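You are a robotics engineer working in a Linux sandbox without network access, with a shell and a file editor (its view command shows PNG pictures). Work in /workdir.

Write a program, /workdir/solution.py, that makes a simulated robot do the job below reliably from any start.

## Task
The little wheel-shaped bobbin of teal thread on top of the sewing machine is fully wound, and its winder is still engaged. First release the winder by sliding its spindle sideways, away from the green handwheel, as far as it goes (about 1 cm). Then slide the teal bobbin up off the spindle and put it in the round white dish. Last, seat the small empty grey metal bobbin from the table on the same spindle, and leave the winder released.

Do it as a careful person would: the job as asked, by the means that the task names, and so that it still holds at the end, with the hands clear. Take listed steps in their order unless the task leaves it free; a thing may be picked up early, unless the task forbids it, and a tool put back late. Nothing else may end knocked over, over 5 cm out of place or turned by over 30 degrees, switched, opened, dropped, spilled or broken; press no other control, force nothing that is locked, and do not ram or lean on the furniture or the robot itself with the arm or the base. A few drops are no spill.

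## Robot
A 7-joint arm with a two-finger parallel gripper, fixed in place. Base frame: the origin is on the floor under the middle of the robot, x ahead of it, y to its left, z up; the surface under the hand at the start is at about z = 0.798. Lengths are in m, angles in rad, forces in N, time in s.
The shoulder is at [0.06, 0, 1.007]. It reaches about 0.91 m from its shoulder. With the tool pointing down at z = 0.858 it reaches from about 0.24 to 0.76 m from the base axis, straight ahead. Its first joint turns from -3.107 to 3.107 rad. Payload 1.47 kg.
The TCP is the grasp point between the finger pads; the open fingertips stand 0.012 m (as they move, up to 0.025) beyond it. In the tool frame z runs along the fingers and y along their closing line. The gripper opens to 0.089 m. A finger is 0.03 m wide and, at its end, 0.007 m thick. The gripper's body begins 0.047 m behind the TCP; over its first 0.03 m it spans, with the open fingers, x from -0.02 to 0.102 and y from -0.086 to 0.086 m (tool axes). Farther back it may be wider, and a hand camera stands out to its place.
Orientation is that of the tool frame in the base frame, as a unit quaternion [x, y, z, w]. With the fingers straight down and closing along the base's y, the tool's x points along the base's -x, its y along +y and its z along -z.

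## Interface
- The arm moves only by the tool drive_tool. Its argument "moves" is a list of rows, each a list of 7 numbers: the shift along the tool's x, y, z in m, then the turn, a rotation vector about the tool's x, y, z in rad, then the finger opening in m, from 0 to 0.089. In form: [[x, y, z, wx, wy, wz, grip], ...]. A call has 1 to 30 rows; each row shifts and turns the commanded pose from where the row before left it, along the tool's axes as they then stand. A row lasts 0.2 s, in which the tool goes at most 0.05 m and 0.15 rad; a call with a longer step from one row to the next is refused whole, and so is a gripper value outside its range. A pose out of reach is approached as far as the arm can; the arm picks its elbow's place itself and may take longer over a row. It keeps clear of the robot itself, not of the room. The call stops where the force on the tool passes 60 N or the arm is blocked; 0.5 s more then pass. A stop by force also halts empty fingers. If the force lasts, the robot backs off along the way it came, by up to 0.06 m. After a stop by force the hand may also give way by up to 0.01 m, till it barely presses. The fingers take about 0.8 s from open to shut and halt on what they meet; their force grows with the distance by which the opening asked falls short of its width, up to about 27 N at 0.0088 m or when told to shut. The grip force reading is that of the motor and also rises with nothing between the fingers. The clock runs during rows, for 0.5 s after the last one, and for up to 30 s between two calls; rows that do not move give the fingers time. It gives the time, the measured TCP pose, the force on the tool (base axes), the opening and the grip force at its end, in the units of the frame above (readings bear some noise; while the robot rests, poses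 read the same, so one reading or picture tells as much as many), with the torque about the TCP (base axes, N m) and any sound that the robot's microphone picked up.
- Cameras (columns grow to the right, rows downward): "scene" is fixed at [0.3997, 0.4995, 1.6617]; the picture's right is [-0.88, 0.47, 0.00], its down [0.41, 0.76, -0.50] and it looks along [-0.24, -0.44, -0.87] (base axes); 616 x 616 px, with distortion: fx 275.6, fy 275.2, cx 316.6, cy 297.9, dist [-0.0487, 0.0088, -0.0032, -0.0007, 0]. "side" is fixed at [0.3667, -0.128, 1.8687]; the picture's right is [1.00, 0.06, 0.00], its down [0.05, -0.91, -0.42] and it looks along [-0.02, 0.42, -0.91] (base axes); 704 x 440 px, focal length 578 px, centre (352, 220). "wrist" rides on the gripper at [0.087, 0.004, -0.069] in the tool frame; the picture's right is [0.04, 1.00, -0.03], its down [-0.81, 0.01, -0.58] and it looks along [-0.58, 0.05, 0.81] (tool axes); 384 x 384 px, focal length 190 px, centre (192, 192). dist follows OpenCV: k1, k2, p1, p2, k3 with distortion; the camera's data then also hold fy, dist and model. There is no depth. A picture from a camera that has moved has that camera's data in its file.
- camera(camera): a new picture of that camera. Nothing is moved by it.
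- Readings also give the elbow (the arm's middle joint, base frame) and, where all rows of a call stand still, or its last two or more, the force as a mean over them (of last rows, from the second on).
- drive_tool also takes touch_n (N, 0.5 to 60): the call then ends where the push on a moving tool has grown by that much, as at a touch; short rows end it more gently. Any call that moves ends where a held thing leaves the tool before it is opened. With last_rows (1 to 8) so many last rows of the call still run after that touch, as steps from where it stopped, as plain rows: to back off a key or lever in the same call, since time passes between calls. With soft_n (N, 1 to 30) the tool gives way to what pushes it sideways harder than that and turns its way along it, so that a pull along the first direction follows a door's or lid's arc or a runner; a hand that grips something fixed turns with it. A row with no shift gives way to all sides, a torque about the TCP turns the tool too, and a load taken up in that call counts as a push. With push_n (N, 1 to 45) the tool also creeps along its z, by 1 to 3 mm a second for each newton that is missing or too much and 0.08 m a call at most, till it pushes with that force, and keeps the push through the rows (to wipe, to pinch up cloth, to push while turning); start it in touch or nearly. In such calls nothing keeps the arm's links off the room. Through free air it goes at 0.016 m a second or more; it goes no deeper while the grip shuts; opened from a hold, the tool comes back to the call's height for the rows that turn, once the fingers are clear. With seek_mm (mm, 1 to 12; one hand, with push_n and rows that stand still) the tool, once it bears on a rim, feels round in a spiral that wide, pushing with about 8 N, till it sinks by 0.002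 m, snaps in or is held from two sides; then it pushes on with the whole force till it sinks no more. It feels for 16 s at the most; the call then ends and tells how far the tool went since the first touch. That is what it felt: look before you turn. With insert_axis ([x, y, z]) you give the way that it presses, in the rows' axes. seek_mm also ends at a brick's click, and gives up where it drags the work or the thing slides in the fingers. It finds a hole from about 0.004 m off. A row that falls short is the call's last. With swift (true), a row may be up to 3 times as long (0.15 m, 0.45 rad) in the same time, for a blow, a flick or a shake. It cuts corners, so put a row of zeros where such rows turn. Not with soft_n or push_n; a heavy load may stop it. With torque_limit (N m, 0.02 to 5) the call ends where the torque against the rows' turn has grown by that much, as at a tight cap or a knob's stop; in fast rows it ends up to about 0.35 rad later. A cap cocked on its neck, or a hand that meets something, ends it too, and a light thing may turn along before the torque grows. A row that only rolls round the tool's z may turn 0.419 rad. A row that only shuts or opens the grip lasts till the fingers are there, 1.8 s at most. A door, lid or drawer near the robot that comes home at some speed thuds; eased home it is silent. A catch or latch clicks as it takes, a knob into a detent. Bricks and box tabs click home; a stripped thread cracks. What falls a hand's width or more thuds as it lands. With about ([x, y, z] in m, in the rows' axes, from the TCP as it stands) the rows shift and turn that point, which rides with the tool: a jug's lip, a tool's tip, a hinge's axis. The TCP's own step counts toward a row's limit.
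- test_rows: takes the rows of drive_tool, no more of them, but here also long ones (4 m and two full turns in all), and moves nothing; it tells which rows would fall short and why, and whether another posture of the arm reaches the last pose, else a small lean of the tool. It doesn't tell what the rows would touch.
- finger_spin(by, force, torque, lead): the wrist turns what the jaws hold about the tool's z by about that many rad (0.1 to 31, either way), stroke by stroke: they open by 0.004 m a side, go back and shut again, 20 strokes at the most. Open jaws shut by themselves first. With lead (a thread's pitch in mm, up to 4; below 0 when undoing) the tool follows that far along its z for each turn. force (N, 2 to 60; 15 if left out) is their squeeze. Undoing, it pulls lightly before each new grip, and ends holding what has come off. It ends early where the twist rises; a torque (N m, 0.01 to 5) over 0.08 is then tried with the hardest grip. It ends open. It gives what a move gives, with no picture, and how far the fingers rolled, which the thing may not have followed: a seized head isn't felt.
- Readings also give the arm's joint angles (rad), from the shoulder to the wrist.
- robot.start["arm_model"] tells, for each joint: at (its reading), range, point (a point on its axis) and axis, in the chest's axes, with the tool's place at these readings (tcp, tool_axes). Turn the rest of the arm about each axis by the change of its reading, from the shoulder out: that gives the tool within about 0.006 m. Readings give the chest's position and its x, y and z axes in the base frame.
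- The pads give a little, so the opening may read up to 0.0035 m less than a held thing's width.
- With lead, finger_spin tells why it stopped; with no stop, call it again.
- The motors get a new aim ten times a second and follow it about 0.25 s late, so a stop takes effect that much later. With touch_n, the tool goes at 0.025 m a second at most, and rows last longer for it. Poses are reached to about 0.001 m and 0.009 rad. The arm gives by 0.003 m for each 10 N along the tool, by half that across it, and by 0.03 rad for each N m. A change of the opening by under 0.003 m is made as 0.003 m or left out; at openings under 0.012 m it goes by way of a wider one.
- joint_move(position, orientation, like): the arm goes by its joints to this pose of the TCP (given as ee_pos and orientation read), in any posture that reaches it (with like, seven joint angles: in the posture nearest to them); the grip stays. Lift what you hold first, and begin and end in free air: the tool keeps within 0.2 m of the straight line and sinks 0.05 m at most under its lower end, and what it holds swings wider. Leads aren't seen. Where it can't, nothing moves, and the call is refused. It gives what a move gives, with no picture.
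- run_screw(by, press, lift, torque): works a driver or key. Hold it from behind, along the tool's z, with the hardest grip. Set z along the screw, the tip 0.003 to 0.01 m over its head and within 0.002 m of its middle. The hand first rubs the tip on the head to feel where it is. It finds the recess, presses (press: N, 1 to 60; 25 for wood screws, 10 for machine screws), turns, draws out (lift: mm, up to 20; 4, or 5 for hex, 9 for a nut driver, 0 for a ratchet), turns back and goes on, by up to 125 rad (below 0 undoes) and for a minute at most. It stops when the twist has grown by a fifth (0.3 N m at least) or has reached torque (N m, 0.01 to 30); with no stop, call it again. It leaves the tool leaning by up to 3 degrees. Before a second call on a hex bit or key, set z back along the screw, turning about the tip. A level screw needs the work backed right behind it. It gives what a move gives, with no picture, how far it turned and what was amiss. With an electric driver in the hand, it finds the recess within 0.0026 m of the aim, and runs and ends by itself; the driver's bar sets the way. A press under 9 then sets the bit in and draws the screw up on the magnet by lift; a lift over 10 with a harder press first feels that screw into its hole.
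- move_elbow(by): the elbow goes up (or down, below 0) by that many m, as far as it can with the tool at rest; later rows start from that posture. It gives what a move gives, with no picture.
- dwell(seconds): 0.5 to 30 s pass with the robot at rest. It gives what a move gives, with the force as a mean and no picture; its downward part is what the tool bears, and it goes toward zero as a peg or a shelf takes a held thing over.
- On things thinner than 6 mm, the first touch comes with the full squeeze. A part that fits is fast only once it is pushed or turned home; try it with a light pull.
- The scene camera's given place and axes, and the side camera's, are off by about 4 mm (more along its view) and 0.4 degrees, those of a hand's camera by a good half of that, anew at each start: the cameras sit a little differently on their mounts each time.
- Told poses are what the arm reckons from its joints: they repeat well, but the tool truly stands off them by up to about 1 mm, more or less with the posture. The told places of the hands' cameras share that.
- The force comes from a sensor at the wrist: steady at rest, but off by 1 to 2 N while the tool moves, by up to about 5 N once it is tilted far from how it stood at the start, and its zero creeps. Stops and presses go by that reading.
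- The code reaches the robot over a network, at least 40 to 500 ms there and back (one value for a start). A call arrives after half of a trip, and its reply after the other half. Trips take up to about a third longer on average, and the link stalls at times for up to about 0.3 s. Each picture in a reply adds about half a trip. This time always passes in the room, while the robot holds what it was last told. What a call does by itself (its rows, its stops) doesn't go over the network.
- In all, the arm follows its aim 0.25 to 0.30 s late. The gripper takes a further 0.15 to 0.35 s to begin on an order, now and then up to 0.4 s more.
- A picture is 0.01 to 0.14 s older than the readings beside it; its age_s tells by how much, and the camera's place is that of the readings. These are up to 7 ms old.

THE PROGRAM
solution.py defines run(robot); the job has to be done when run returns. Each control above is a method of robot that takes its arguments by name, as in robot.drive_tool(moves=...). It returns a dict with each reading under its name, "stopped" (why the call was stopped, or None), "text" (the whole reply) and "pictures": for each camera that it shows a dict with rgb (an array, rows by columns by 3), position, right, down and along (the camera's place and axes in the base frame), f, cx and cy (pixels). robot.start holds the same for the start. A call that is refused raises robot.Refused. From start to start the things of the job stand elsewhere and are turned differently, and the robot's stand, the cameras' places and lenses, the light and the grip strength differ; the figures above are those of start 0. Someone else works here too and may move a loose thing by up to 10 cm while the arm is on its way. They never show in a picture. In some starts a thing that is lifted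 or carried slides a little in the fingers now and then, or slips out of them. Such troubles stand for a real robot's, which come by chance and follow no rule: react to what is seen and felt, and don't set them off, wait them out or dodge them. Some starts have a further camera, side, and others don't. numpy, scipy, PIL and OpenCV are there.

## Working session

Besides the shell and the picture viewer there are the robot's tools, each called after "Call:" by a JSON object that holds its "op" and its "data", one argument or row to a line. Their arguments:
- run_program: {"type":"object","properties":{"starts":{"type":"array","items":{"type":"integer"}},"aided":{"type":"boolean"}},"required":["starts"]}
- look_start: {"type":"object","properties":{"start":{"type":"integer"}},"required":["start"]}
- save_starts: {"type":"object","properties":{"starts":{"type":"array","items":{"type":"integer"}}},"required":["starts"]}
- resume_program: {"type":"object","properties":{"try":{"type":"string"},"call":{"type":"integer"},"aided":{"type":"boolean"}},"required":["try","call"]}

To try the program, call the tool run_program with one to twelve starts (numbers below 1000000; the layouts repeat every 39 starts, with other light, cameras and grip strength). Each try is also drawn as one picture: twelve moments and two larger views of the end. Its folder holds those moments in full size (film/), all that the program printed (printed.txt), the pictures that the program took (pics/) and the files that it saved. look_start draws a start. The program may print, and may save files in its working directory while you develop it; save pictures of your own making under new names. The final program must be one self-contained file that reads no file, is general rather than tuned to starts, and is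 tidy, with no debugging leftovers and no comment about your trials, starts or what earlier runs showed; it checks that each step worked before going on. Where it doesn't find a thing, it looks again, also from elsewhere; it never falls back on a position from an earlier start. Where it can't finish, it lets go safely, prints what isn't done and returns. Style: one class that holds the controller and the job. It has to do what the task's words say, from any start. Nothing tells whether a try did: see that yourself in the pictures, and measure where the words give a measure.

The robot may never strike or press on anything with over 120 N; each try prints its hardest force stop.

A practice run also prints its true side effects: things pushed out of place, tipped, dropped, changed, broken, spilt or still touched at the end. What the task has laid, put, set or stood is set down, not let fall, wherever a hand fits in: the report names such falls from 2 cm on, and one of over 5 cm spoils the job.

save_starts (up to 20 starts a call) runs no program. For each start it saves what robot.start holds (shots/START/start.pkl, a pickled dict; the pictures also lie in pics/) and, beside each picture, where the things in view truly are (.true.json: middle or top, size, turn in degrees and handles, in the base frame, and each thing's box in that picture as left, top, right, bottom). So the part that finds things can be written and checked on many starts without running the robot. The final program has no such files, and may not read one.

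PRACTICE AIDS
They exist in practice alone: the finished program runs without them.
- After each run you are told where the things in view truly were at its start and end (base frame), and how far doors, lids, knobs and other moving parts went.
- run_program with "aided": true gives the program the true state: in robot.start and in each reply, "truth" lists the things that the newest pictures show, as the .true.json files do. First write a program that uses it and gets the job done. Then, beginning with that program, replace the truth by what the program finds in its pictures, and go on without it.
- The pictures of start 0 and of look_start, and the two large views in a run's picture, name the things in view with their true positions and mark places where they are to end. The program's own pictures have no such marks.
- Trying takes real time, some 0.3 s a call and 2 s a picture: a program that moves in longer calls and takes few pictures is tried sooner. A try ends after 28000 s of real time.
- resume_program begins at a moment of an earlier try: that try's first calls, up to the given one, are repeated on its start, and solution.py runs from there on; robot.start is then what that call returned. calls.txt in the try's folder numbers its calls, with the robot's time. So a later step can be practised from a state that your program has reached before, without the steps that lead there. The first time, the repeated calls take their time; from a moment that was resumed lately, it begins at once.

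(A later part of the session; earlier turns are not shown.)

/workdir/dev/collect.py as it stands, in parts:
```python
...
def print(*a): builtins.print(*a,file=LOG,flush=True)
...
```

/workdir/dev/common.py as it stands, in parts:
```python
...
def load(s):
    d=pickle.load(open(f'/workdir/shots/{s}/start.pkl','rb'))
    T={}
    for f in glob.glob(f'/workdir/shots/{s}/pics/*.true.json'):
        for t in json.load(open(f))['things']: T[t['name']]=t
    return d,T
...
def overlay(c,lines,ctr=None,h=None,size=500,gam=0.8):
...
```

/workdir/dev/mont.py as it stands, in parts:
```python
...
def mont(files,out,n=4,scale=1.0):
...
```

```bash
cd /workdir; for s in 2 6; do echo == $s; sed -E "s/\[[-0-9., ]+\] \[\]$//; s/\('bobbin', \[[^)]*\)//; s/array//; s/'empty bobbin', //" runs/007_start$s/log.txt | cut -c1-120 | sed -n '/^lean/p;/table touch/,$p' | grep -v '^ mv.*[0-9]  *$' | grep -v jaws; done; grep -h SETTLE runs/007*/log.txt | awk '{print $2}' | sort | uniq -c; for s in 3 4 5 7 9 10 11 12 13; do echo $s $(grep -h -e lean -e 'first stop' -e 'second stop' -e '^press' runs/007_start$s/log.txt) $(grep -E 'PIC (held0|held2|on) ' runs/007_start$s/log.txt | sed -E "s/.*'empty bobbin', array\(//; s/\) \[.*//"); done
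cd dev; python3 -c "
from common import *; from mont import mont
L=[]
for s in (2,6):
    for e in pickle.load(open(f'../runs/007_start{s}/log.pkl','rb')):
        if e['tag'] in ('held0','bare1','held2','on','seat0','seat2'):
            c=np.array(e['T']['empty bobbin']['centre']); L.append(overlay(e['pic'],[],c,0.022*e['pic']['f']/np.linalg.norm(c-e['pic']['position']),230,0.6))
mont(L,'a.png',6)"
```

```text
== 2
lean 0.06
table touch 0.0012480111589724396
PIC empty3  (([-0.4,  0.2, -4.8]), 0) [0.283 0.3   0.802] 0.0
PIC held0  (([-0.5, -0.2, -4.2]), 0) [0.283 0.3   0.802] 0.0
PIC held1  (([-0.1, -0.2, -4. ]), 0) [0.283 0.3   0.802] 0.0
PIC bare1  (([-0.2, -0.1, -4.4]), 0) [0.283 0.3   0.802] 0.0
PIC bare2  (([-0.6, -0.2, -4.7]), 0) [0.283 0.3   0.802] 0.0
PIC bare3  (([-0.4,  0. , -4.2]), 0) [0.283 0.3   0.802] 0.0
SETTLE 0 [ 0.3 -0.4 -0.2]
SETTLE 1 [ 0.3 -0.3 -0.4]
PIC held2  (([ 0.1, -0.4, -4.6]), 0) [0.283 0.3   0.802] 0.0
 mv t 87.8 [0.5231 0.3792 1.0853] err [-0.   0.1  2.5] F [0.4, 0.2, 0.7] op 0.0205 24.3 touch 
first stop [-0.      0.0001  0.0135]
 mv t 91.6 [0.5231 0.3792 1.0808] err [ 0.  -0.1 23.4] F [0.3, 0.4, 0.9] op 0.0205 23.9 touch 
second stop [-0.      0.0001  0.0089]
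PIC on  (([ 0.1,  0.1, -4.2]), 1) [0.283 0.3   0.802] 0.0
 mv t 94.8 [0.5229 0.3794 1.0809] err [ 10.1 -10.5   0.2] F [0.0, -0.7, -0.9] op 0.0205 23.9 touch 
PIC seat0  (([-1.8,  0.7, 23.2]), 0) [0.283 0.3   0.802] 0.0
SETTLE 0 [-0.  -0.1 -0.3]
 mv t 105.5 [0.5222 0.3787 1.0913] err [-0.4 -0.9 14.7] F [-0.3, -0.2, 1.2] op 0.013 0.1 touch 
press [-0.0005  0.      0.0213]
PIC seat1  ([0.522, 0.379, 1.085], 4) [0.283 0.3   0.802] 0.0
PIC seat2  ([0.522, 0.379, 1.085], 4) [0.283 0.3   0.802] 0.0
== 6
lean 0.0
table touch -0.0002999499860462107
PIC empty3  (([-0.5,  0. , -5.4]), 0) [0.262 0.297 0.809] 0.0
PIC held0  (([-1.3, -0.5, -5.4]), 0) [0.262 0.297 0.809] 0.0
PIC held1  (([-0.6, -0.5, -4.3]), 1) [0.262 0.297 0.809] 0.0
PIC bare1  (([-1.2, -0.5, -6.7]), 0) [0.262 0.297 0.809] 0.0
PIC bare2  (([-0.7, -0.3, -5.2]), 0) [0.262 0.297 0.809] 0.0
PIC bare3  (([-1.4, -1. , -5.9]), 0) [0.262 0.297 0.809] 0.0
SETTLE 0 [ 0.1 -0.4 -0.8]
SETTLE 1 [-0.   0.  -0.1]
PIC held2  (([-1.2, -0.3, -6. ]), 0) [0.262 0.297 0.809] 0.0
 mv t 95.7 [0.4735 0.361  1.09  ] err [-0.6  0.4  2.9] F [0.0, 0.0, 1.0] op 0.0199 27.3 touch 
first stop [-0.0006  0.0004  0.0139]
 mv t 99.0 [0.4735 0.3612 1.0878] err [-0.   0.1 25.8] F [0.1, 0.1, 0.9] op 0.0199 27.9 touch 
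second stop [-0.0006  0.0006  0.0117]
PIC on  (([-1.2,  0.5, -6.2]), 0) [0.262 0.297 0.809] 0.0
 mv t 102.6 [0.4731 0.3614 1.0878] err [ 10.5 -10.1  -0. ] F [0.6, -0.8, -0.4] op 0.0199 27.5 touch 
PIC seat0  (([ 0. ,  0.5, 20.1]), 0) [0.262 0.297 0.809] 0.0
SETTLE 0 [-0.8  0.4  0.4]
SETTLE 1 [ 0.1 -0.3  0.2]
 mv t 115.0 [0.4717 0.3613 1.1   ] err [ 0.2 -0.2 16.5] F [0.0, 0.0, 1.2] op 0.0132 0.1 touch 
press [-0.0007  0.001   0.024 ]
PIC seat1  ([0.472, 0.361, 1.094], 0) [0.262 0.297 0.809] 0.0
PIC seat2  ([0.472, 0.361, 1.094], 0) [0.262 0.297 0.809] 0.0
     34 0
     19 1
     14 2
     10 3
      9 4
3 lean 0.0 first stop [ 0.0004 -0.0001 0.0105] second stop [ 0.0005 -0.0003 -0.0003] press [-0.0011 0.0003 0.0115] [-0.4, -0.1, -5.9]), 0 [-0.2, -0.5, -5. ]), 0 [-0.3, 0.2, -5.5]), 0
4 lean 0.0 first stop [-0.0001 -0. 0.0119] second stop [ 0.0004 -0.0003 0.0008] press [-0.0005 0.0003 0.0133] [-0.3, 0. , -4.2]), 0 [ 0.1, -0.3, -3.4]), 0 [-0.2, -0. , -3.3]), 0
5 lean 0.0 first stop [0.0004 0.0001 0.0134] second stop [ 0.0008 -0.0004 0.0021] press [ 0.0013 -0.0002 0.0117] [-0.4, 0.9, -4.6]), 0 [ 0.4, 0.6, -4.6]), 0 [ 0.7, -0. , -4.6]), 1
7 lean 0.0 first stop [ 0. -0.0002 0.0114] second stop [ 0.0003 -0.0003 -0.0004] press [-0.0005 0.0003 0.011 ] [-0.3, -0.7, -5. ]), 0 [ 0.2, -0.3, -5.1]), 0 [-0.7, -0.1, -5.5]), 0
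9 lean 0.0 first stop [0.0001 0.0003 0.0126] second stop [0.0004 0.0001 0.0032] press [0.0003 0.0004 0.0117] [-0.5, 0.7, -4.6]), 0 [ 0.3, -1.1, -9. ]), 0 [ 0.1, -1.2, -9. ]), 1
10 lean 0.0 first stop [ 0.0002 -0.0006 0.0115] second stop [ 0.0008 -0.0005 -0.0003] press [-0.0001 -0.0005 0.0112] [-0.3, 0.2, -4.9]), 0 [-0.2, -0.1, -5.2]), 0 [-0.8, -0.1, -4.5]), 0
11 lean 0.0 first stop [-0.0004 0.0003 0.0121] second stop [ 0. -0.0002 0.0053] press [-0.0003 -0.0002 0.0113] [-1.1, 0.4, -4.9]), 0 [ -1. , 1.4, -11.6]), 1 [ -0.9, 1.1, -12.4]), 0
12 lean 0.0 first stop [-0.0007 -0. 0.0133] second stop [-0.0004 0.0004 -0.0002] press [-0.0015 0.0021 0.0117] [-1.3, 1.1, -4.8]), 0 [-1.3, 1. , -4.9]), 1 [-0.5, 1.7, -5.2]), 0
13 lean 0.0 first stop [ 0.0002 -0.0003 0.0113] second stop [ 0.0005 -0.0005 0.0057] press [ 0.0005 -0.0002 0.0123] [-0.3, 0.1, -5.1]), 0 [ -0.3, -0.5, -11.5]), 0 [ 0.1, 0.5, -11.4]), 1
```

View /workdir/dev/a.png

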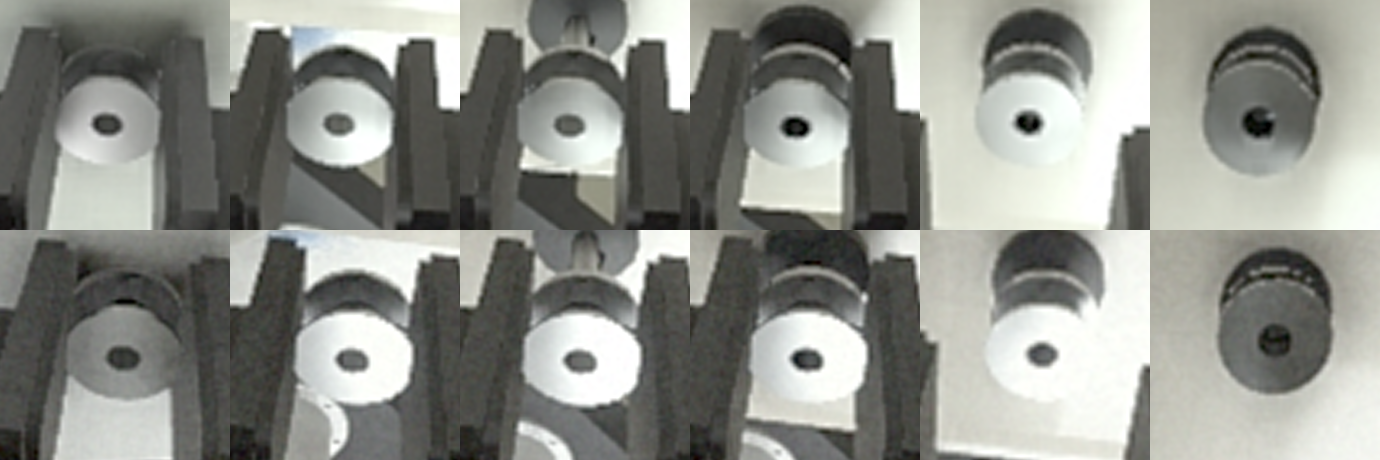

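```bash
cd /workdir; for s in 9 11 13; do echo $s $(grep -E 'PIC (held0|held1|bare1|bare2|bare3|held2|on) ' runs/007_start$s/log.txt | sed -E "s/.*'empty bobbin', array\(//; s/\) \[.*//");  echo '  teal' $(grep -E 'PIC (tealheld|bare0|dish0|dish1|dish2) ' runs/007_start$s/log.txt | sed -E "s/.*\('bobbin', array\(//; s/\) \('empty.*//"); done; grep -E ' (95.7|99.0) s' runs/007_start6/calls.txt; grep -E ' (87.8|91.6) s' runs/007_start2/calls.txt
cat > solution.py <<'E'
import numpy as np
def run(robot):
    for i in range(16):
        o=robot.drive_tool(moves=[[0,0,0.001,0,0,0,0]]*2+[[0]*7]*2)
        print(o['ee_pos'],o['force'],o['torque'],o['opening'],[l for l in o['text'].split('\n') if 'sound' in l or 'click' in l])
        if o['force'][2]>35: break
    o=robot.camera(camera='wrist'); print([(t['centre'],t.get('tilt'),t.get('now')) for t in o['truth'] if 'empty' in t['name'] or 'catch' in t['name']])
E
```

```text
9 [-0.5, 0.7, -4.6]), 0 [-0.3, 0.7, -4.9]), 1 [-0.1, -0.6, -9. ]), 0 [-0. , -0.4, -8.1]), 0 [ 0.4, -0.3, -9.2]), 0 [ 0.3, -1.1, -9. ]), 0 [ 0.1, -1.2, -9. ]), 1
  teal [ 0.9, -0.7, -5.2]), 4 [-0.1, -0.8, -5.4]), 2 [ 0.8, -0.8, -4.5]), 2 [ 1. , -0.3, -5.6]), 1 [ 1.5, -0.8, -5.3]), 1
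11 [-1.1, 0.4, -4.9]), 0 [-0.4, 0.1, -4.9]), 1 [ -1.5, 1.3, -10.8]), 1 [ -1.1, 1. , -11.6]), 1 [ -0.9, 1.1, -11.7]), 1 [ -1. , 1.4, -11.6]), 1 [ -0.9, 1.1, -12.4]), 0
  teal [ 0.2, 1.3, -4.8]), 3 [-0.5, 1.9, -5.1]), 3 [-0. , 1.3, -4.7]), 3 [-0.2, 0.2, -4. ]), 2 [ 0.6, 1. , -4.2]), 3
13 [-0.3, 0.1, -5.1]), 0 [ 0.2, -0.3, -4. ]), 0 [-0.3, -0.2, -6.9]), 0 [ -0.3, 0.1, -10.8]), 0 [ 0. , 0.5, -11.1]), 1 [ -0.3, -0.5, -11.5]), 0 [ 0.1, 0.5, -11.4]), 1
  teal [-0.3, 0.2, -5.8]), 1 [-1. , 0.2, -5.8]), 0 [-0.3, 0. , -6.2]), 0 [-0.4, -0. , -6.6]), 0 [-0.4, -0.2, -5.9]), 0
68 95.7 s drive_tool
69 99.0 s drive_tool
68 87.8 s drive_tool
69 91.6 s drive_tool
```

Call:
{"op": "resume_program", "data": {
  "try": "007_start6",
  "call": 68,
  "aided": true
}}

```text
start 6: the program ran to its end; ended at 121 s after 17 calls; force stops 0; side effects: bobbin empty is still touched; picture: runs/008_start6/film.png
truly, at the start (base frame, m): bobbin winder middle [0.481, 0.352, 1.076], slid to 0.012 (shut 0.0, open 0.012); bobbin middle [0.481, 0.352, 1.089], turned -44.0 degrees; sorting dish top [0.262, 0.297, 0.809], turned 144.0 degrees; empty bobbin middle [0.289, 0.133, 0.808], turned -49.0 degrees; bobbin winder spindle top [0.481, 0.352, 1.076], turned -44.0 degrees; spool of thread middle [0.432, 0.434, 1.103], turned -44.0 degrees; take-up lever middle [0.274, 0.496, 1.058], slid to 0.0001 (shut 0.0, open 0.05); stitch length dial middle [0.425, 0.309, 1.01], turned to -30.0 degrees (shut -90.0, open 90.0); handwheel middle [0.53, 0.309, 1.017], turned to -0.0 degrees (shut 0.0, open 360.0); sew key middle [0.405, 0.333, 0.924], slid to -0.0 (shut 0.0, open 0.003); reverse key middle [0.427, 0.312, 0.924], slid to -0.0 (shut 0.0, open 0.003); sewing machine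 power key middle [0.45, 0.29, 0.924], slid to -0.0 (shut 0.0, open 0.003); sewing machine middle [0.379, 0.451, 0.965], turned -44.0 degrees; sorting dish middle [0.262, 0.297, 0.821], turned 144.0 degrees; bobbin cover middle [0.259, 0.5, 0.873], slid to 0.0 (shut 0.0, open 0.038)
truly, at the end (base frame, m): bobbin winder middle [0.472, 0.36, 1.076], slid to -0.0 (shut 0.0, open 0.012); bobbin middle [0.262, 0.296, 0.815], turned -15.0 degrees; sorting dish top [0.262, 0.297, 0.809], turned 144.0 degrees; empty bobbin middle [0.473, 0.36, 1.092], turned -29.0 degrees; bobbin winder spindle top [0.472, 0.36, 1.076], turned -44.0 degrees; spool of thread middle [0.432, 0.434, 1.103], turned -44.0 degrees; handwheel middle [0.53, 0.309, 1.017], turned to 0.0 degrees (shut 0.0, open 360.0); stitch length dial middle [0.425, 0.309, 1.01], turned to -30.0 degrees (shut -90.0, open 90.0); reverse key middle [0.427, 0.312, 0.924], slid to -0.0 (shut 0.0, open 0.003); sew key middle [0.405, 0.333, 0.924], slid to -0.0 (shut 0.0, open 0.003); sewing machine power key middle [0.45, 0.29, 0.924], slid to -0.0 (shut 0.0, open 0.003); sewing machine middle [0.379, 0.451, 0.965], turned -44.0 degrees; take-up lever middle [0.274, 0.496, 1.058], slid to 0.0001 (shut 0.0, open 0.05); bobbin tray middle [0.611, 0.303, 0.81], turned 46.0 degrees; bobbin cover middle [0.259, 0.5, 0.873], slid to 0.0 (shut 0.0, open 0.038); sorting dish middle [0.262, 0.297, 0.821], turned 144.0 degrees
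truly, parts that move: bobbin winder slides from 0 (shut) to 12 (open) mm: 12 at the start, -0 to 12 on the way, -0 at the end; take-up lever slides from 0 (shut) to 50 (open) mm: 0.1 at the start, 0.1 to 0.1 on the way, 0.1 at the end; stitch length dial turns from -90 (shut) to 90 (open) degrees: -30 at the start, -30 to -30 on the way, -30 at the end; handwheel turns from 0 (shut) to 360 (open) degrees: -0 at the start, -0 to -0 on the way, 0 at the end; sew key slides from 0 (shut) to 3 (open) mm: -0 at the start, -0 to -0 on the way, -0 at the end; reverse key slides from 0 (shut) to 3 (open) mm: -0 at the start, -0 to -0 on the way, -0 at the end; sewing machine power key slides from 0 (shut) to 3 (open) mm: -0 at the start, -0 to -0 on the way, -0 at the end; bobbin cover slides from 0 (shut) to 38 (open) mm: 0 at the start, 0 to 0 on the way, 0 at the end
[0.4736, 0.3609, 1.115] [-0.4, -0.5, 3.6] [0.02, 0.02, 0.01] 0.0199 []
[0.4736, 0.3609, 1.1149] [-0.6, -0.7, 6.2] [-0.01, 0.04, 0.0] 0.0199 []
[0.4736, 0.3608, 1.1149] [-0.8, -1.0, 8.8] [0.0, 0.03, 0.01] 0.0199 []
[0.4735, 0.3608, 1.1145] [-0.5, -0.8, 10.9] [0.0, 0.03, 0.01] 0.0199 []
[0.4735, 0.3609, 1.1127] [-0.5, -0.6, 11.2] [-0.01, 0.01, 0.0] 0.0199 []
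[0.4735, 0.3609, 1.1127] [-1.0, -1.1, 13.8] [-0.03, 0.04, 0.0] 0.0199 []
[0.4734, 0.3608, 1.1126] [-1.5, -1.6, 16.0] [-0.05, 0.05, 0.01] 0.0199 []
[0.4734, 0.3608, 1.1126] [-2.0, -2.2, 18.5] [-0.03, 0.05, 0.0] 0.0199 []
[0.4733, 0.3608, 1.1126] [-2.1, -2.4, 21.0] [-0.06, 0.07, 0.01] 0.0199 []
[0.4732, 0.3608, 1.1114] [-2.0, -2.2, 21.4] [-0.05, 0.06, 0.01] 0.0199 []
[0.473, 0.3607, 1.1105] [-2.1, -2.0, 22.5] [-0.09, 0.04, 0.0] 0.0199 []
[0.4732, 0.3609, 1.1097] [-2.2, -2.3, 24.3] [-0.05, 0.05, -0.02] 0.0199 []
[0.4732, 0.3608, 1.1087] [-2.8, -2.8, 25.7] [-0.08, 0.05, -0.01] 0.0199 []
[0.4738, 0.3611, 1.1046] [-1.7, -2.2, 23.5] [-0.05, 0.07, -0.01] 0.0196 []
[0.4737, 0.3614, 1.1035] [-2.7, -3.2, 25.3] [-0.04, 0.09, -0.01] 0.0196 []
[0.4741, 0.3616, 1.1021] [-0.5, -1.1, 25.7] [-0.04, 0.12, -0.02] 0.0196 []
[([0.473, 0.36, 1.092], 1, None)]
```

Call:
{"op": "resume_program", "data": {
  "try": "007_start2",
  "call": 68,
  "aided": true
}}

```text
start 2: the program ran to its end; ended at 111 s after 17 calls; force stops 0; side effects: bobbin winder is still touched; bobbin empty is still touched; picture: runs/009_start2/film.png
truly, at the start (base frame, m): bobbin winder middle [0.531, 0.37, 1.07], slid to 0.012 (shut 0.0, open 0.012); bobbin middle [0.53, 0.37, 1.083], turned -46.0 degrees; sorting dish top [0.283, 0.3, 0.802], turned 32.0 degrees; empty bobbin middle [0.416, 0.202, 0.801], turned 178.0 degrees; bobbin winder spindle top [0.531, 0.37, 1.07], turned -46.0 degrees; take-up lever middle [0.33, 0.523, 1.051], slid to 0.0001 (shut 0.0, open 0.05); spool of thread middle [0.485, 0.454, 1.097], turned -46.0 degrees; stitch length dial middle [0.473, 0.329, 1.003], turned to -30.0 degrees (shut -90.0, open 90.0); sew key middle [0.454, 0.354, 0.917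], slid to -0.0 (shut 0.0, open 0.003); sewing machine middle [0.433, 0.473, 0.958], turned -46.0 degrees; handwheel middle [0.578, 0.325, 1.01], turned to -0.0 degrees (shut 0.0, open 360.0); sorting dish middle [0.283, 0.3, 0.813], turned 32.0 degrees
truly, at the end (base frame, m): bobbin winder middle [0.522, 0.379, 1.07], slid to 0.0003 (shut 0.0, open 0.012); bobbin middle [0.284, 0.301, 0.808], turned -38.0 degrees; sorting dish top [0.283, 0.3, 0.802], turned 32.0 degrees; empty bobbin middle [0.523, 0.379, 1.079], turned -149.0 degrees; bobbin winder spindle top [0.522, 0.379, 1.07], turned -46.0 degrees; spool of thread middle [0.485, 0.454, 1.097], turned -46.0 degrees; handwheel middle [0.578, 0.325, 1.01], turned to -0.0 degrees (shut 0.0, open 360.0); stitch length dial middle [0.473, 0.329, 1.003], turned to -30.0 degrees (shut -90.0, open 90.0); sewing machine middle [0.433, 0.473, 0.958], turned -46.0 degrees; take-up lever middle [0.33, 0.523, 1.051], slid to 0.0001 (shut 0.0, open 0.05); bobbin tray middle [0.659, 0.315, 0.803], turned 44.0 degrees; sewing machine cord middle [0.738, 0.481, 0.806]; sorting dish middle [0.283, 0.3, 0.813], turned 32.0 degrees; felt dusting block middle [0.448, 0.097, 0.808], turned -1.0 degrees; sewing machine plug middle [0.854, 0.535, 0.88], turned -46.0 degrees
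truly, parts that move: bobbin winder slides from 0 (shut) to 12 (open) mm: 12 at the start, -0 to 12 on the way, 0.3 at the end; take-up lever slides from 0 (shut) to 50 (open) mm: 0.1 at the start, 0.1 to 0.1 on the way, 0.1 at the end; stitch length dial turns from -90 (shut) to 90 (open) degrees: -30 at the start, -30 to -30 on the way, -30 at the end; sew key slides from 0 (shut) to 3 (open) mm: -0 at the start, -0 to -0 on the way, -0 at the end; handwheel turns from 0 (shut) to 360 (open) degrees: -0 at the start, -0 to -0 on the way, -0 at the end; bobbin cover slides from 0 (shut) to 38 (open) mm: 0 at the start, 0 to 0 on the way, 0 at the end
[0.522, 0.3782, 1.1104] [0.5, 0.2, 2.9] [0.01, 0.02, 0.01] 0.0205 []
[0.5219, 0.3781, 1.1101] [0.4, -0.1, 4.6] [0.03, 0.03, 0.01] 0.0205 []
[0.522, 0.3783, 1.1082] [-1.6, -0.3, 5.3] [-0.02, 0.05, 0.02] 0.0205 []
[0.522, 0.3783, 1.1082] [-3.2, -2.3, 7.7] [-0.07, 0.09, 0.01] 0.0205 []
[0.5221, 0.3784, 1.1078] [-3.1, -2.3, 9.7] [-0.07, 0.09, 0.01] 0.0202 []
[0.5223, 0.3784, 1.1075] [-3.4, -2.4, 10.7] [-0.08, 0.09, 0.01] 0.0202 []
[0.5223, 0.3784, 1.1056] [-3.6, -2.8, 11.3] [-0.06, 0.09, 0.0] 0.0202 []
[0.5224, 0.3785, 1.1049] [-3.7, -2.7, 13.3] [-0.05, 0.08, 0.02] 0.0202 []
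[0.5224, 0.3785, 1.104] [-3.4, -2.4, 14.1] [-0.07, 0.06, 0.01] 0.0202 []
[0.5228, 0.3789, 1.103] [-2.6, -3.0, 15.4] [-0.05, 0.06, 0.02] 0.0202 []
[0.523, 0.3789, 1.1006] [-0.8, -0.9, 15.1] [-0.03, 0.01, 0.01] 0.0202 []
[0.5229, 0.379, 1.0982] [-0.7, -1.2, 15.2] [-0.03, 0.06, 0.0] 0.0202 []
[0.523, 0.3789, 1.0968] [-2.6, -3.0, 16.2] [-0.08, 0.09, 0.0] 0.0202 []
[0.5231, 0.3791, 1.0955] [-1.4, -1.8, 16.0] [-0.05, 0.11, 0.0] 0.0202 []
[0.5232, 0.3791, 1.0953] [-4.9, -4.1, 18.9] [-0.08, 0.18, 0.02] 0.0202 []
[0.5232, 0.3791, 1.0952] [-5.3, -4.5, 21.3] [-0.1, 0.21, 0.02] 0.0202 []
[([0.523, 0.379, 1.079], 1, None)]
```

```bash
cd /workdir; cat > solution.py <<'E'
import numpy as np
def run(robot):
    def D(rows,**k): return robot.drive_tool(moves=rows,**k)
    z0=1.115-0.0139
    o=robot.start
    def tr(tag):
        nonlocal o
        o=D([[0,0,0.001,0,0,0,0]]*30,touch_n=12)
        print(tag,round(1000*(o['ee_pos'][2]-z0),1),o['ee_pos'][:2],o['force'])
        dz=z0+0.0155-o['ee_pos'][2]
        o=D([[0,0,-dz/8,0,0,0,0]]*8+[[0]*7]*2)
    tr('plain')
    for dy in (0.001,0.001,-0.003,-0.001,0.002):
        o=D([[0,dy,0,0,0,0,0]]+[[0]*7]*2); tr(f'dy {dy} F{o["force"]}')
    for k in range(10):
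        o=D([[0,0,0,0,0,0.08,0]]+[[0]*7]*2); tr(f'yaw {k+1}')
    o=robot.camera(camera='wrist'); print([(t['centre'],t.get('tilt'),t.get('yaw'),t.get('now')) for t in o['truth'] if 'empty' in t['name'] or 'catch' in t['name']])
E
```

```text
(no output)
```

Call:
{"op": "resume_program", "data": {
  "try": "007_start6",
  "call": 68,
  "aided": true
}}

```text
start 6: the program ran to its end; ended at 217 s after 48 calls; force stops 0; side effects: bobbin empty is still touched; picture: runs/010_start6/film.png
truly, at the start (base frame, m): bobbin winder middle [0.481, 0.352, 1.076], slid to 0.012 (shut 0.0, open 0.012); bobbin middle [0.481, 0.352, 1.089], turned -44.0 degrees; sorting dish top [0.262, 0.297, 0.809], turned 144.0 degrees; empty bobbin middle [0.289, 0.133, 0.808], turned -49.0 degrees; bobbin winder spindle top [0.481, 0.352, 1.076], turned -44.0 degrees; spool of thread middle [0.432, 0.434, 1.103], turned -44.0 degrees; take-up lever middle [0.274, 0.496, 1.058], slid to 0.0001 (shut 0.0, open 0.05); stitch length dial middle [0.425, 0.309, 1.01], turned to -30.0 degrees (shut -90.0, open 90.0); handwheel middle [0.53, 0.309, 1.017], turned to -0.0 degrees (shut 0.0, open 360.0); sew key middle [0.405, 0.333, 0.924], slid to -0.0 (shut 0.0, open 0.003); reverse key middle [0.427, 0.312, 0.924], slid to -0.0 (shut 0.0, open 0.003); sewing machine power key middle [0.45, 0.29, 0.924], slid to -0.0 (shut 0.0, open 0.003); sewing machine middle [0.379, 0.451, 0.965], turned -44.0 degrees; sorting dish middle [0.262, 0.297, 0.821], turned 144.0 degrees; bobbin cover middle [0.259, 0.5, 0.873], slid to 0.0 (shut 0.0, open 0.038)
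truly, at the end (base frame, m): bobbin winder middle [0.472, 0.36, 1.076], slid to -0.0 (shut 0.0, open 0.012); bobbin middle [0.262, 0.296, 0.815], turned -15.0 degrees; sorting dish top [0.262, 0.297, 0.809], turned 144.0 degrees; empty bobbin middle [0.473, 0.361, 1.096], turned -75.0 degrees; bobbin winder spindle top [0.472, 0.36, 1.076], turned -44.0 degrees; spool of thread middle [0.432, 0.434, 1.103], turned -44.0 degrees; handwheel middle [0.53, 0.309, 1.017], turned to -0.0 degrees (shut 0.0, open 360.0); stitch length dial middle [0.425, 0.309, 1.01], turned to -30.0 degrees (shut -90.0, open 90.0); reverse key middle [0.427, 0.312, 0.924], slid to -0.0 (shut 0.0, open 0.003); sew key middle [0.405, 0.333, 0.924], slid to -0.0 (shut 0.0, open 0.003); sewing machine power key middle [0.45, 0.29, 0.924], slid to -0.0 (shut 0.0, open 0.003); sewing machine middle [0.379, 0.451, 0.965], turned -44.0 degrees; take-up lever middle [0.274, 0.496, 1.058], slid to 0.0001 (shut 0.0, open 0.05); bobbin tray middle [0.611, 0.303, 0.81], turned 46.0 degrees; bobbin cover middle [0.259, 0.5, 0.873], slid to 0.0 (shut 0.0, open 0.038); sorting dish middle [0.262, 0.297, 0.821], turned 144.0 degrees
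truly, parts that move: bobbin winder slides from 0 (shut) to 12 (open) mm: 12 at the start, 0 to 12 on the way, -0 at the end; take-up lever slides from 0 (shut) to 50 (open) mm: 0.1 at the start, 0.1 to 0.1 on the way, 0.1 at the end; stitch length dial turns from -90 (shut) to 90 (open) degrees: -30 at the start, -30 to -30 on the way, -30 at the end; handwheel turns from 0 (shut) to 360 (open) degrees: -0 at the start, -0 to -0 on the way, -0 at the end; sew key slides from 0 (shut) to 3 (open) mm: -0 at the start, -0 to -0 on the way, -0 at the end; reverse key slides from 0 (shut) to 3 (open) mm: -0 at the start, -0 to -0 on the way, -0 at the end; sewing machine power key slides from 0 (shut) to 3 (open) mm: -0 at the start, -0 to -0 on the way, -0 at the end; bobbin cover slides from 0 (shut) to 38 (open) mm: 0 at the start, 0 to 0 on the way, 0 at the end
plain 11.6 [0.4735, 0.3612] [0.3, 0.2, 0.9]
dy 0.001 F[0.0, 0.0, 0.5] 11.6 [0.4737, 0.3605] [0.1, 0.3, 1.2]
dy 0.001 F[-0.7, 0.3, 0.8] 11.5 [0.4748, 0.3599] [-0.3, 0.6, 1.4]
dy -0.003 F[1.5, -1.3, 2.2] 11.4 [0.4732, 0.361] [0.9, -0.8, 1.5]
dy -0.001 F[0.9, -1.1, 0.8] 12.0 [0.4731, 0.3613] [0.5, -0.6, -0.1]
dy 0.002 F[0.0, -0.1, 0.0] 11.5 [0.4737, 0.361] [0.3, 0.1, 0.7]
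yaw 1 11.7 [0.4735, 0.3611] [0.6, 0.1, 0.5]
yaw 2 11.5 [0.4736, 0.3608] [0.6, 0.1, 1.0]
yaw 3 11.7 [0.4736, 0.3608] [0.5, 0.5, 1.0]
yaw 4 11.5 [0.4734, 0.3609] [0.3, 0.6, 0.5]
yaw 5 11.4 [0.4734, 0.3608] [0.6, 0.3, 1.1]
yaw 6 11.7 [0.4736, 0.3606] [0.8, 0.4, 0.7]
yaw 7 13.5 [0.4736, 0.3605] [-0.1, -0.3, 0.3]
yaw 8 13.7 [0.4736, 0.3607] [0.0, -0.1, 0.6]
yaw 9 13.9 [0.4735, 0.3605] [0.3, 0.0, 0.0]
yaw 10 13.4 [0.4737, 0.3605] [0.1, -0.3, 0.7]
[([0.473, 0.361, 1.096], 0, -75.0, None)]
```

```bash
cd /workdir; cat > solution.py <<'E'
import numpy as np
def run(robot):
    def D(rows,**k): return robot.drive_tool(moves=rows,**k)
    z0=1.076+0.025+0.0117
    D([[0,0,0.001,0,0,0,0]]*30,touch_n=12)
    D([[0,0,0,0,0,0,0.03]])
    D([[0,0,-0.005,0,0,0,0.03]]*4)
    D([[0,0,0,0,0,0,0.012]])
    o=D([[0,0,0.001,0,0,0,0.012]]*30,touch_n=3)
    for i in range(26):
        o=D([[0,0,0.001,0,0,0,0.012]]*2+[[0]*6+[0.012]]*2)
        print(round(1000*(o['ee_pos'][2]-z0),1),o['force'],[l for l in o['text'].split('\n') if 'sound' in l or 'click' in l])
        if o['force'][2]>45: break
    o=robot.camera(camera='wrist'); print([(t['centre'],t.get('tilt'),t.get('yaw'),t.get('now')) for t in o['truth'] if 'empty' in t['name'] or 'catch' in t['name']])
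E
```

```text
(no output)
```

Call:
{"op": "resume_program", "data": {
  "try": "007_start6",
  "call": 68,
  "aided": true
}}

```text
start 6: the program ran to its end; ended at 146 s after 30 calls; force stops 0; side effects: bobbin empty is still touched; picture: runs/011_start6/film.png
truly, at the start (base frame, m): bobbin winder middle [0.481, 0.352, 1.076], slid to 0.012 (shut 0.0, open 0.012); bobbin middle [0.481, 0.352, 1.089], turned -44.0 degrees; sorting dish top [0.262, 0.297, 0.809], turned 144.0 degrees; empty bobbin middle [0.289, 0.133, 0.808], turned -49.0 degrees; bobbin winder spindle top [0.481, 0.352, 1.076], turned -44.0 degrees; spool of thread middle [0.432, 0.434, 1.103], turned -44.0 degrees; take-up lever middle [0.274, 0.496, 1.058], slid to 0.0001 (shut 0.0, open 0.05); stitch length dial middle [0.425, 0.309, 1.01], turned to -30.0 degrees (shut -90.0, open 90.0); handwheel middle [0.53, 0.309, 1.017], turned to -0.0 degrees (shut 0.0, open 360.0); sew key middle [0.405, 0.333, 0.924], slid to -0.0 (shut 0.0, open 0.003); reverse key middle [0.427, 0.312, 0.924], slid to -0.0 (shut 0.0, open 0.003); sewing machine power key middle [0.45, 0.29, 0.924], slid to -0.0 (shut 0.0, open 0.003); sewing machine middle [0.379, 0.451, 0.965], turned -44.0 degrees; sorting dish middle [0.262, 0.297, 0.821], turned 144.0 degrees; bobbin cover middle [0.259, 0.5, 0.873], slid to 0.0 (shut 0.0, open 0.038)
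truly, at the end (base frame, m): bobbin winder middle [0.472, 0.36, 1.076], slid to 0.0 (shut 0.0, open 0.012); bobbin middle [0.262, 0.296, 0.815], turned -15.0 degrees; sorting dish top [0.262, 0.297, 0.809], turned 144.0 degrees; empty bobbin middle [0.473, 0.361, 1.082], turned -29.0 degrees; bobbin winder spindle top [0.472, 0.36, 1.076], turned -44.0 degrees; spool of thread middle [0.432, 0.434, 1.103], turned -44.0 degrees; handwheel middle [0.53, 0.309, 1.017], turned to -0.0 degrees (shut 0.0, open 360.0); stitch length dial middle [0.425, 0.309, 1.01], turned to -30.0 degrees (shut -90.0, open 90.0); reverse key middle [0.427, 0.312, 0.924], slid to -0.0 (shut 0.0, open 0.003); sew key middle [0.405, 0.333, 0.924], slid to -0.0 (shut 0.0, open 0.003); sewing machine power key middle [0.45, 0.29, 0.924], slid to -0.0 (shut 0.0, open 0.003); sewing machine middle [0.379, 0.451, 0.965], turned -44.0 degrees; take-up lever middle [0.274, 0.496, 1.058], slid to 0.0001 (shut 0.0, open 0.05); bobbin tray middle [0.611, 0.303, 0.81], turned 46.0 degrees; bobbin cover middle [0.259, 0.5, 0.873], slid to 0.0 (shut 0.0, open 0.038); sorting dish middle [0.262, 0.297, 0.821], turned 144.0 degrees
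truly, parts that move: bobbin winder slides from 0 (shut) to 12 (open) mm: 12 at the start, 0 to 12 on the way, 0 at the end; take-up lever slides from 0 (shut) to 50 (open) mm: 0.1 at the start, 0.1 to 0.1 on the way, 0.1 at the end; stitch length dial turns from -90 (shut) to 90 (open) degrees: -30 at the start, -30 to -30 on the way, -30 at the end; handwheel turns from 0 (shut) to 360 (open) degrees: -0 at the start, -0 to -0 on the way, -0 at the end; sew key slides from 0 (shut) to 3 (open) mm: -0 at the start, -0 to -0 on the way, -0 at the end; reverse key slides from 0 (shut) to 3 (open) mm: -0 at the start, -0 to -0 on the way, -0 at the end; sewing machine power key slides from 0 (shut) to 3 (open) mm: -0 at the start, -0 to -0 on the way, -0 at the end; bobbin cover slides from 0 (shut) to 38 (open) mm: 0 at the start, 0 to 0 on the way, 0 at the end
12.2 [0.0, -0.3, 3.4] []
12.1 [-0.1, -0.3, 6.1] []
12.1 [-0.3, -0.5, 8.4] []
12.1 [-0.4, -0.6, 11.2] []
12.1 [-0.6, -0.9, 13.9] []
12.1 [-0.8, -1.2, 16.7] []
12.1 [-1.1, -1.6, 19.3] []
11.8 [-1.5, -2.0, 21.3] []
10.4 [-1.4, -1.8, 21.3] []
9.6 [-1.4, -1.9, 23.6] []
9.6 [-1.6, -1.9, 26.1] []
9.5 [-2.4, -2.2, 28.6] []
9.5 [-1.8, -2.4, 29.9] []
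9.3 [-2.2, -2.7, 32.1] []
7.1 [-2.6, -3.2, 32.6] []
4.7 [-2.9, -3.6, 32.2] []
2.6 [-2.8, -3.7, 32.2] []
0.6 [-2.5, -3.5, 32.1] []
0.0 [-3.1, -3.8, 33.9] []
0.0 [-3.6, -4.2, 36.6] []
-0.1 [-4.8, -4.2, 39.0] []
-1.1 [-5.6, -4.7, 41.2] []
0.0 [-4.2, -5.4, 44.5] []
0.0 [-5.9, -5.4, 47.1] []
[([0.473, 0.361, 1.082], 0, -29.0, None)]
```

```bash
cd /workdir; grep -B1 -A1 '^slid' runs/007_start6/log.txt | cut -c1-110; sed -n 17,24p runs/007_start6/calls.txt; cat > solution.py <<'E'
import numpy as np
def run(robot):
    def D(rows,**k): return robot.drive_tool(moves=rows,**k)
    z0=robot.start['ee_pos'][2]
    def P(t,o): print(t,round(1000*(o['ee_pos'][2]-z0),1),o['force'],o['torque'][2])
    for i in range(8):
        o=D([[0,0,-0.001,0,0,0,0]]*2+[[0]*7]*2); P('pull',o)
        if o['force'][2]<-6.5: break
    for i in range(6):
        o=D([[0,0,0,0,0,0.06*(-1)**((i+1)//2),0]]*6+[[0]*7]*2); P('twist',o)
    for i in range(12):
        o=D([[0,0,-0.001,0,0,0,0]]*2+[[0]*7]*2); P('pull',o)
        if o['ee_pos'][2]-z0>0.01: break
    o=robot.camera(camera='wrist'); print([(t['centre'],t.get('tilt'),t.get('yaw'),t.get('now')) for t in o['truth'] if t['name'] in('bobbin','bobbin winder')])
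E
```

```text
 mv t 32.4 [0.4729 0.3607 1.0816] err [ 10.6 -10.2  -0.6] F [1.6, -0.9, 0.3] op 0.0213 27.4 touch [0.731, 0.27
slid 0.011335154824384963
 mv t 36.3 [0.4727 0.3612 1.1119] err [-0.2  0.5  0.3] F [0.1, 0.1, 0.1] op 0.0213 28.1  [0.717, 0.321, -0.005
17 22.2 s drive_tool
18 23.6 s drive_tool
19 25.7 s drive_tool
20 25.9 s camera
21 27.7 s drive_tool
22 27.9 s camera
23 32.4 s drive_tool
24 36.3 s drive_tool
```

Call:
{"op": "resume_program", "data": {
  "try": "007_start6",
  "call": 23,
  "aided": true
}}

```text
start 6: the program ran to its end; ended at 55 s after 12 calls; force stops 0; side effects: bobbin teal is still touched; picture: runs/012_start6/film.png
truly, at the start (base frame, m): bobbin winder middle [0.481, 0.352, 1.076], slid to 0.012 (shut 0.0, open 0.012); bobbin middle [0.481, 0.352, 1.089], turned -44.0 degrees; sorting dish top [0.262, 0.297, 0.809], turned 144.0 degrees; empty bobbin middle [0.289, 0.133, 0.808], turned -49.0 degrees; bobbin winder spindle top [0.481, 0.352, 1.076], turned -44.0 degrees; spool of thread middle [0.432, 0.434, 1.103], turned -44.0 degrees; take-up lever middle [0.274, 0.496, 1.058], slid to 0.0001 (shut 0.0, open 0.05); stitch length dial middle [0.425, 0.309, 1.01], turned to -30.0 degrees (shut -90.0, open 90.0); handwheel middle [0.53, 0.309, 1.017], turned to -0.0 degrees (shut 0.0, open 360.0); sew key middle [0.405, 0.333, 0.924], slid to -0.0 (shut 0.0, open 0.003); reverse key middle [0.427, 0.312, 0.924], slid to -0.0 (shut 0.0, open 0.003); sewing machine power key middle [0.45, 0.29, 0.924], slid to -0.0 (shut 0.0, open 0.003); sewing machine middle [0.379, 0.451, 0.965], turned -44.0 degrees; sorting dish middle [0.262, 0.297, 0.821], turned 144.0 degrees; bobbin cover middle [0.259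, 0.5, 0.873], slid to 0.0 (shut 0.0, open 0.038)
truly, at the end (base frame, m): bobbin winder middle [0.472, 0.36, 1.076], slid to 0.0 (shut 0.0, open 0.012); bobbin middle [0.471, 0.361, 1.1], turned -44.0 degrees; sorting dish top [0.262, 0.297, 0.809], turned 144.0 degrees; empty bobbin middle [0.289, 0.133, 0.808], turned -49.0 degrees; bobbin winder spindle top [0.472, 0.36, 1.076], turned -44.0 degrees; spool of thread middle [0.432, 0.434, 1.103], turned -44.0 degrees; handwheel middle [0.53, 0.309, 1.017], turned to -0.0 degrees (shut 0.0, open 360.0); stitch length dial middle [0.425, 0.309, 1.01], turned to -30.0 degrees (shut -90.0, open 90.0); reverse key middle [0.427, 0.312, 0.924], slid to -0.0 (shut 0.0, open 0.003); sew key middle [0.405, 0.333, 0.924], slid to -0.0 (shut 0.0, open 0.003); sewing machine power key middle [0.45, 0.29, 0.924], slid to -0.0 (shut 0.0, open 0.003); sewing machine middle [0.379, 0.451, 0.965], turned -44.0 degrees; take-up lever middle [0.274, 0.496, 1.058], slid to 0.0001 (shut 0.0, open 0.05); bobbin tray middle [0.611, 0.303, 0.81], turned 46.0 degrees; bobbin cover middle [0.259, 0.5, 0.873], slid to 0.0 (shut 0.0, open 0.038); sorting dish middle [0.262, 0.297, 0.821], turned 144.0 degrees
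truly, parts that move: bobbin winder slides from 0 (shut) to 12 (open) mm: 12 at the start, -0 to 12 on the way, 0 at the end; take-up lever slides from 0 (shut) to 50 (open) mm: 0.1 at the start, 0.1 to 0.1 on the way, 0.1 at the end; stitch length dial turns from -90 (shut) to 90 (open) degrees: -30 at the start, -30 to -30 on the way, -30 at the end; handwheel turns from 0 (shut) to 360 (open) degrees: -0 at the start, -0 to -0 on the way, -0 at the end; sew key slides from 0 (shut) to 3 (open) mm: -0 at the start, -0 to -0 on the way, -0 at the end; reverse key slides from 0 (shut) to 3 (open) mm: -0 at the start, -0 to -0 on the way, -0 at the end; sewing machine power key slides from 0 (shut) to 3 (open) mm: -0 at the start, -0 to -0 on the way, -0 at the end; bobbin cover slides from 0 (shut) to 38 (open) mm: 0 at the start, 0 to 0 on the way, 0 at the end
pull 0.0 [0.2, -0.5, -4.2] 0.01
pull 0.0 [-0.5, -0.8, -10.3] 0.0
twist 1.3 [1.3, -2.6, -8.9] 0.02
twist 2.3 [-0.3, -1.4, -6.0] 0.01
twist 2.8 [-0.7, -1.1, -5.8] 0.0
twist 3.4 [1.9, -1.6, -2.7] -0.01
twist 3.6 [0.2, -0.6, -2.6] -0.01
twist 3.9 [-0.1, -0.4, -2.5] 0.01
pull 3.9 [-0.4, -0.5, -5.1] 0.02
pull 3.9 [-0.9, -0.8, -10.5] 0.01
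pull 11.1 [0.0, -0.1, 0.1] 0.0
[([0.472, 0.36, 1.076], None, None, 0.0), ([0.471, 0.361, 1.1], 3, -44.0, None)]
```

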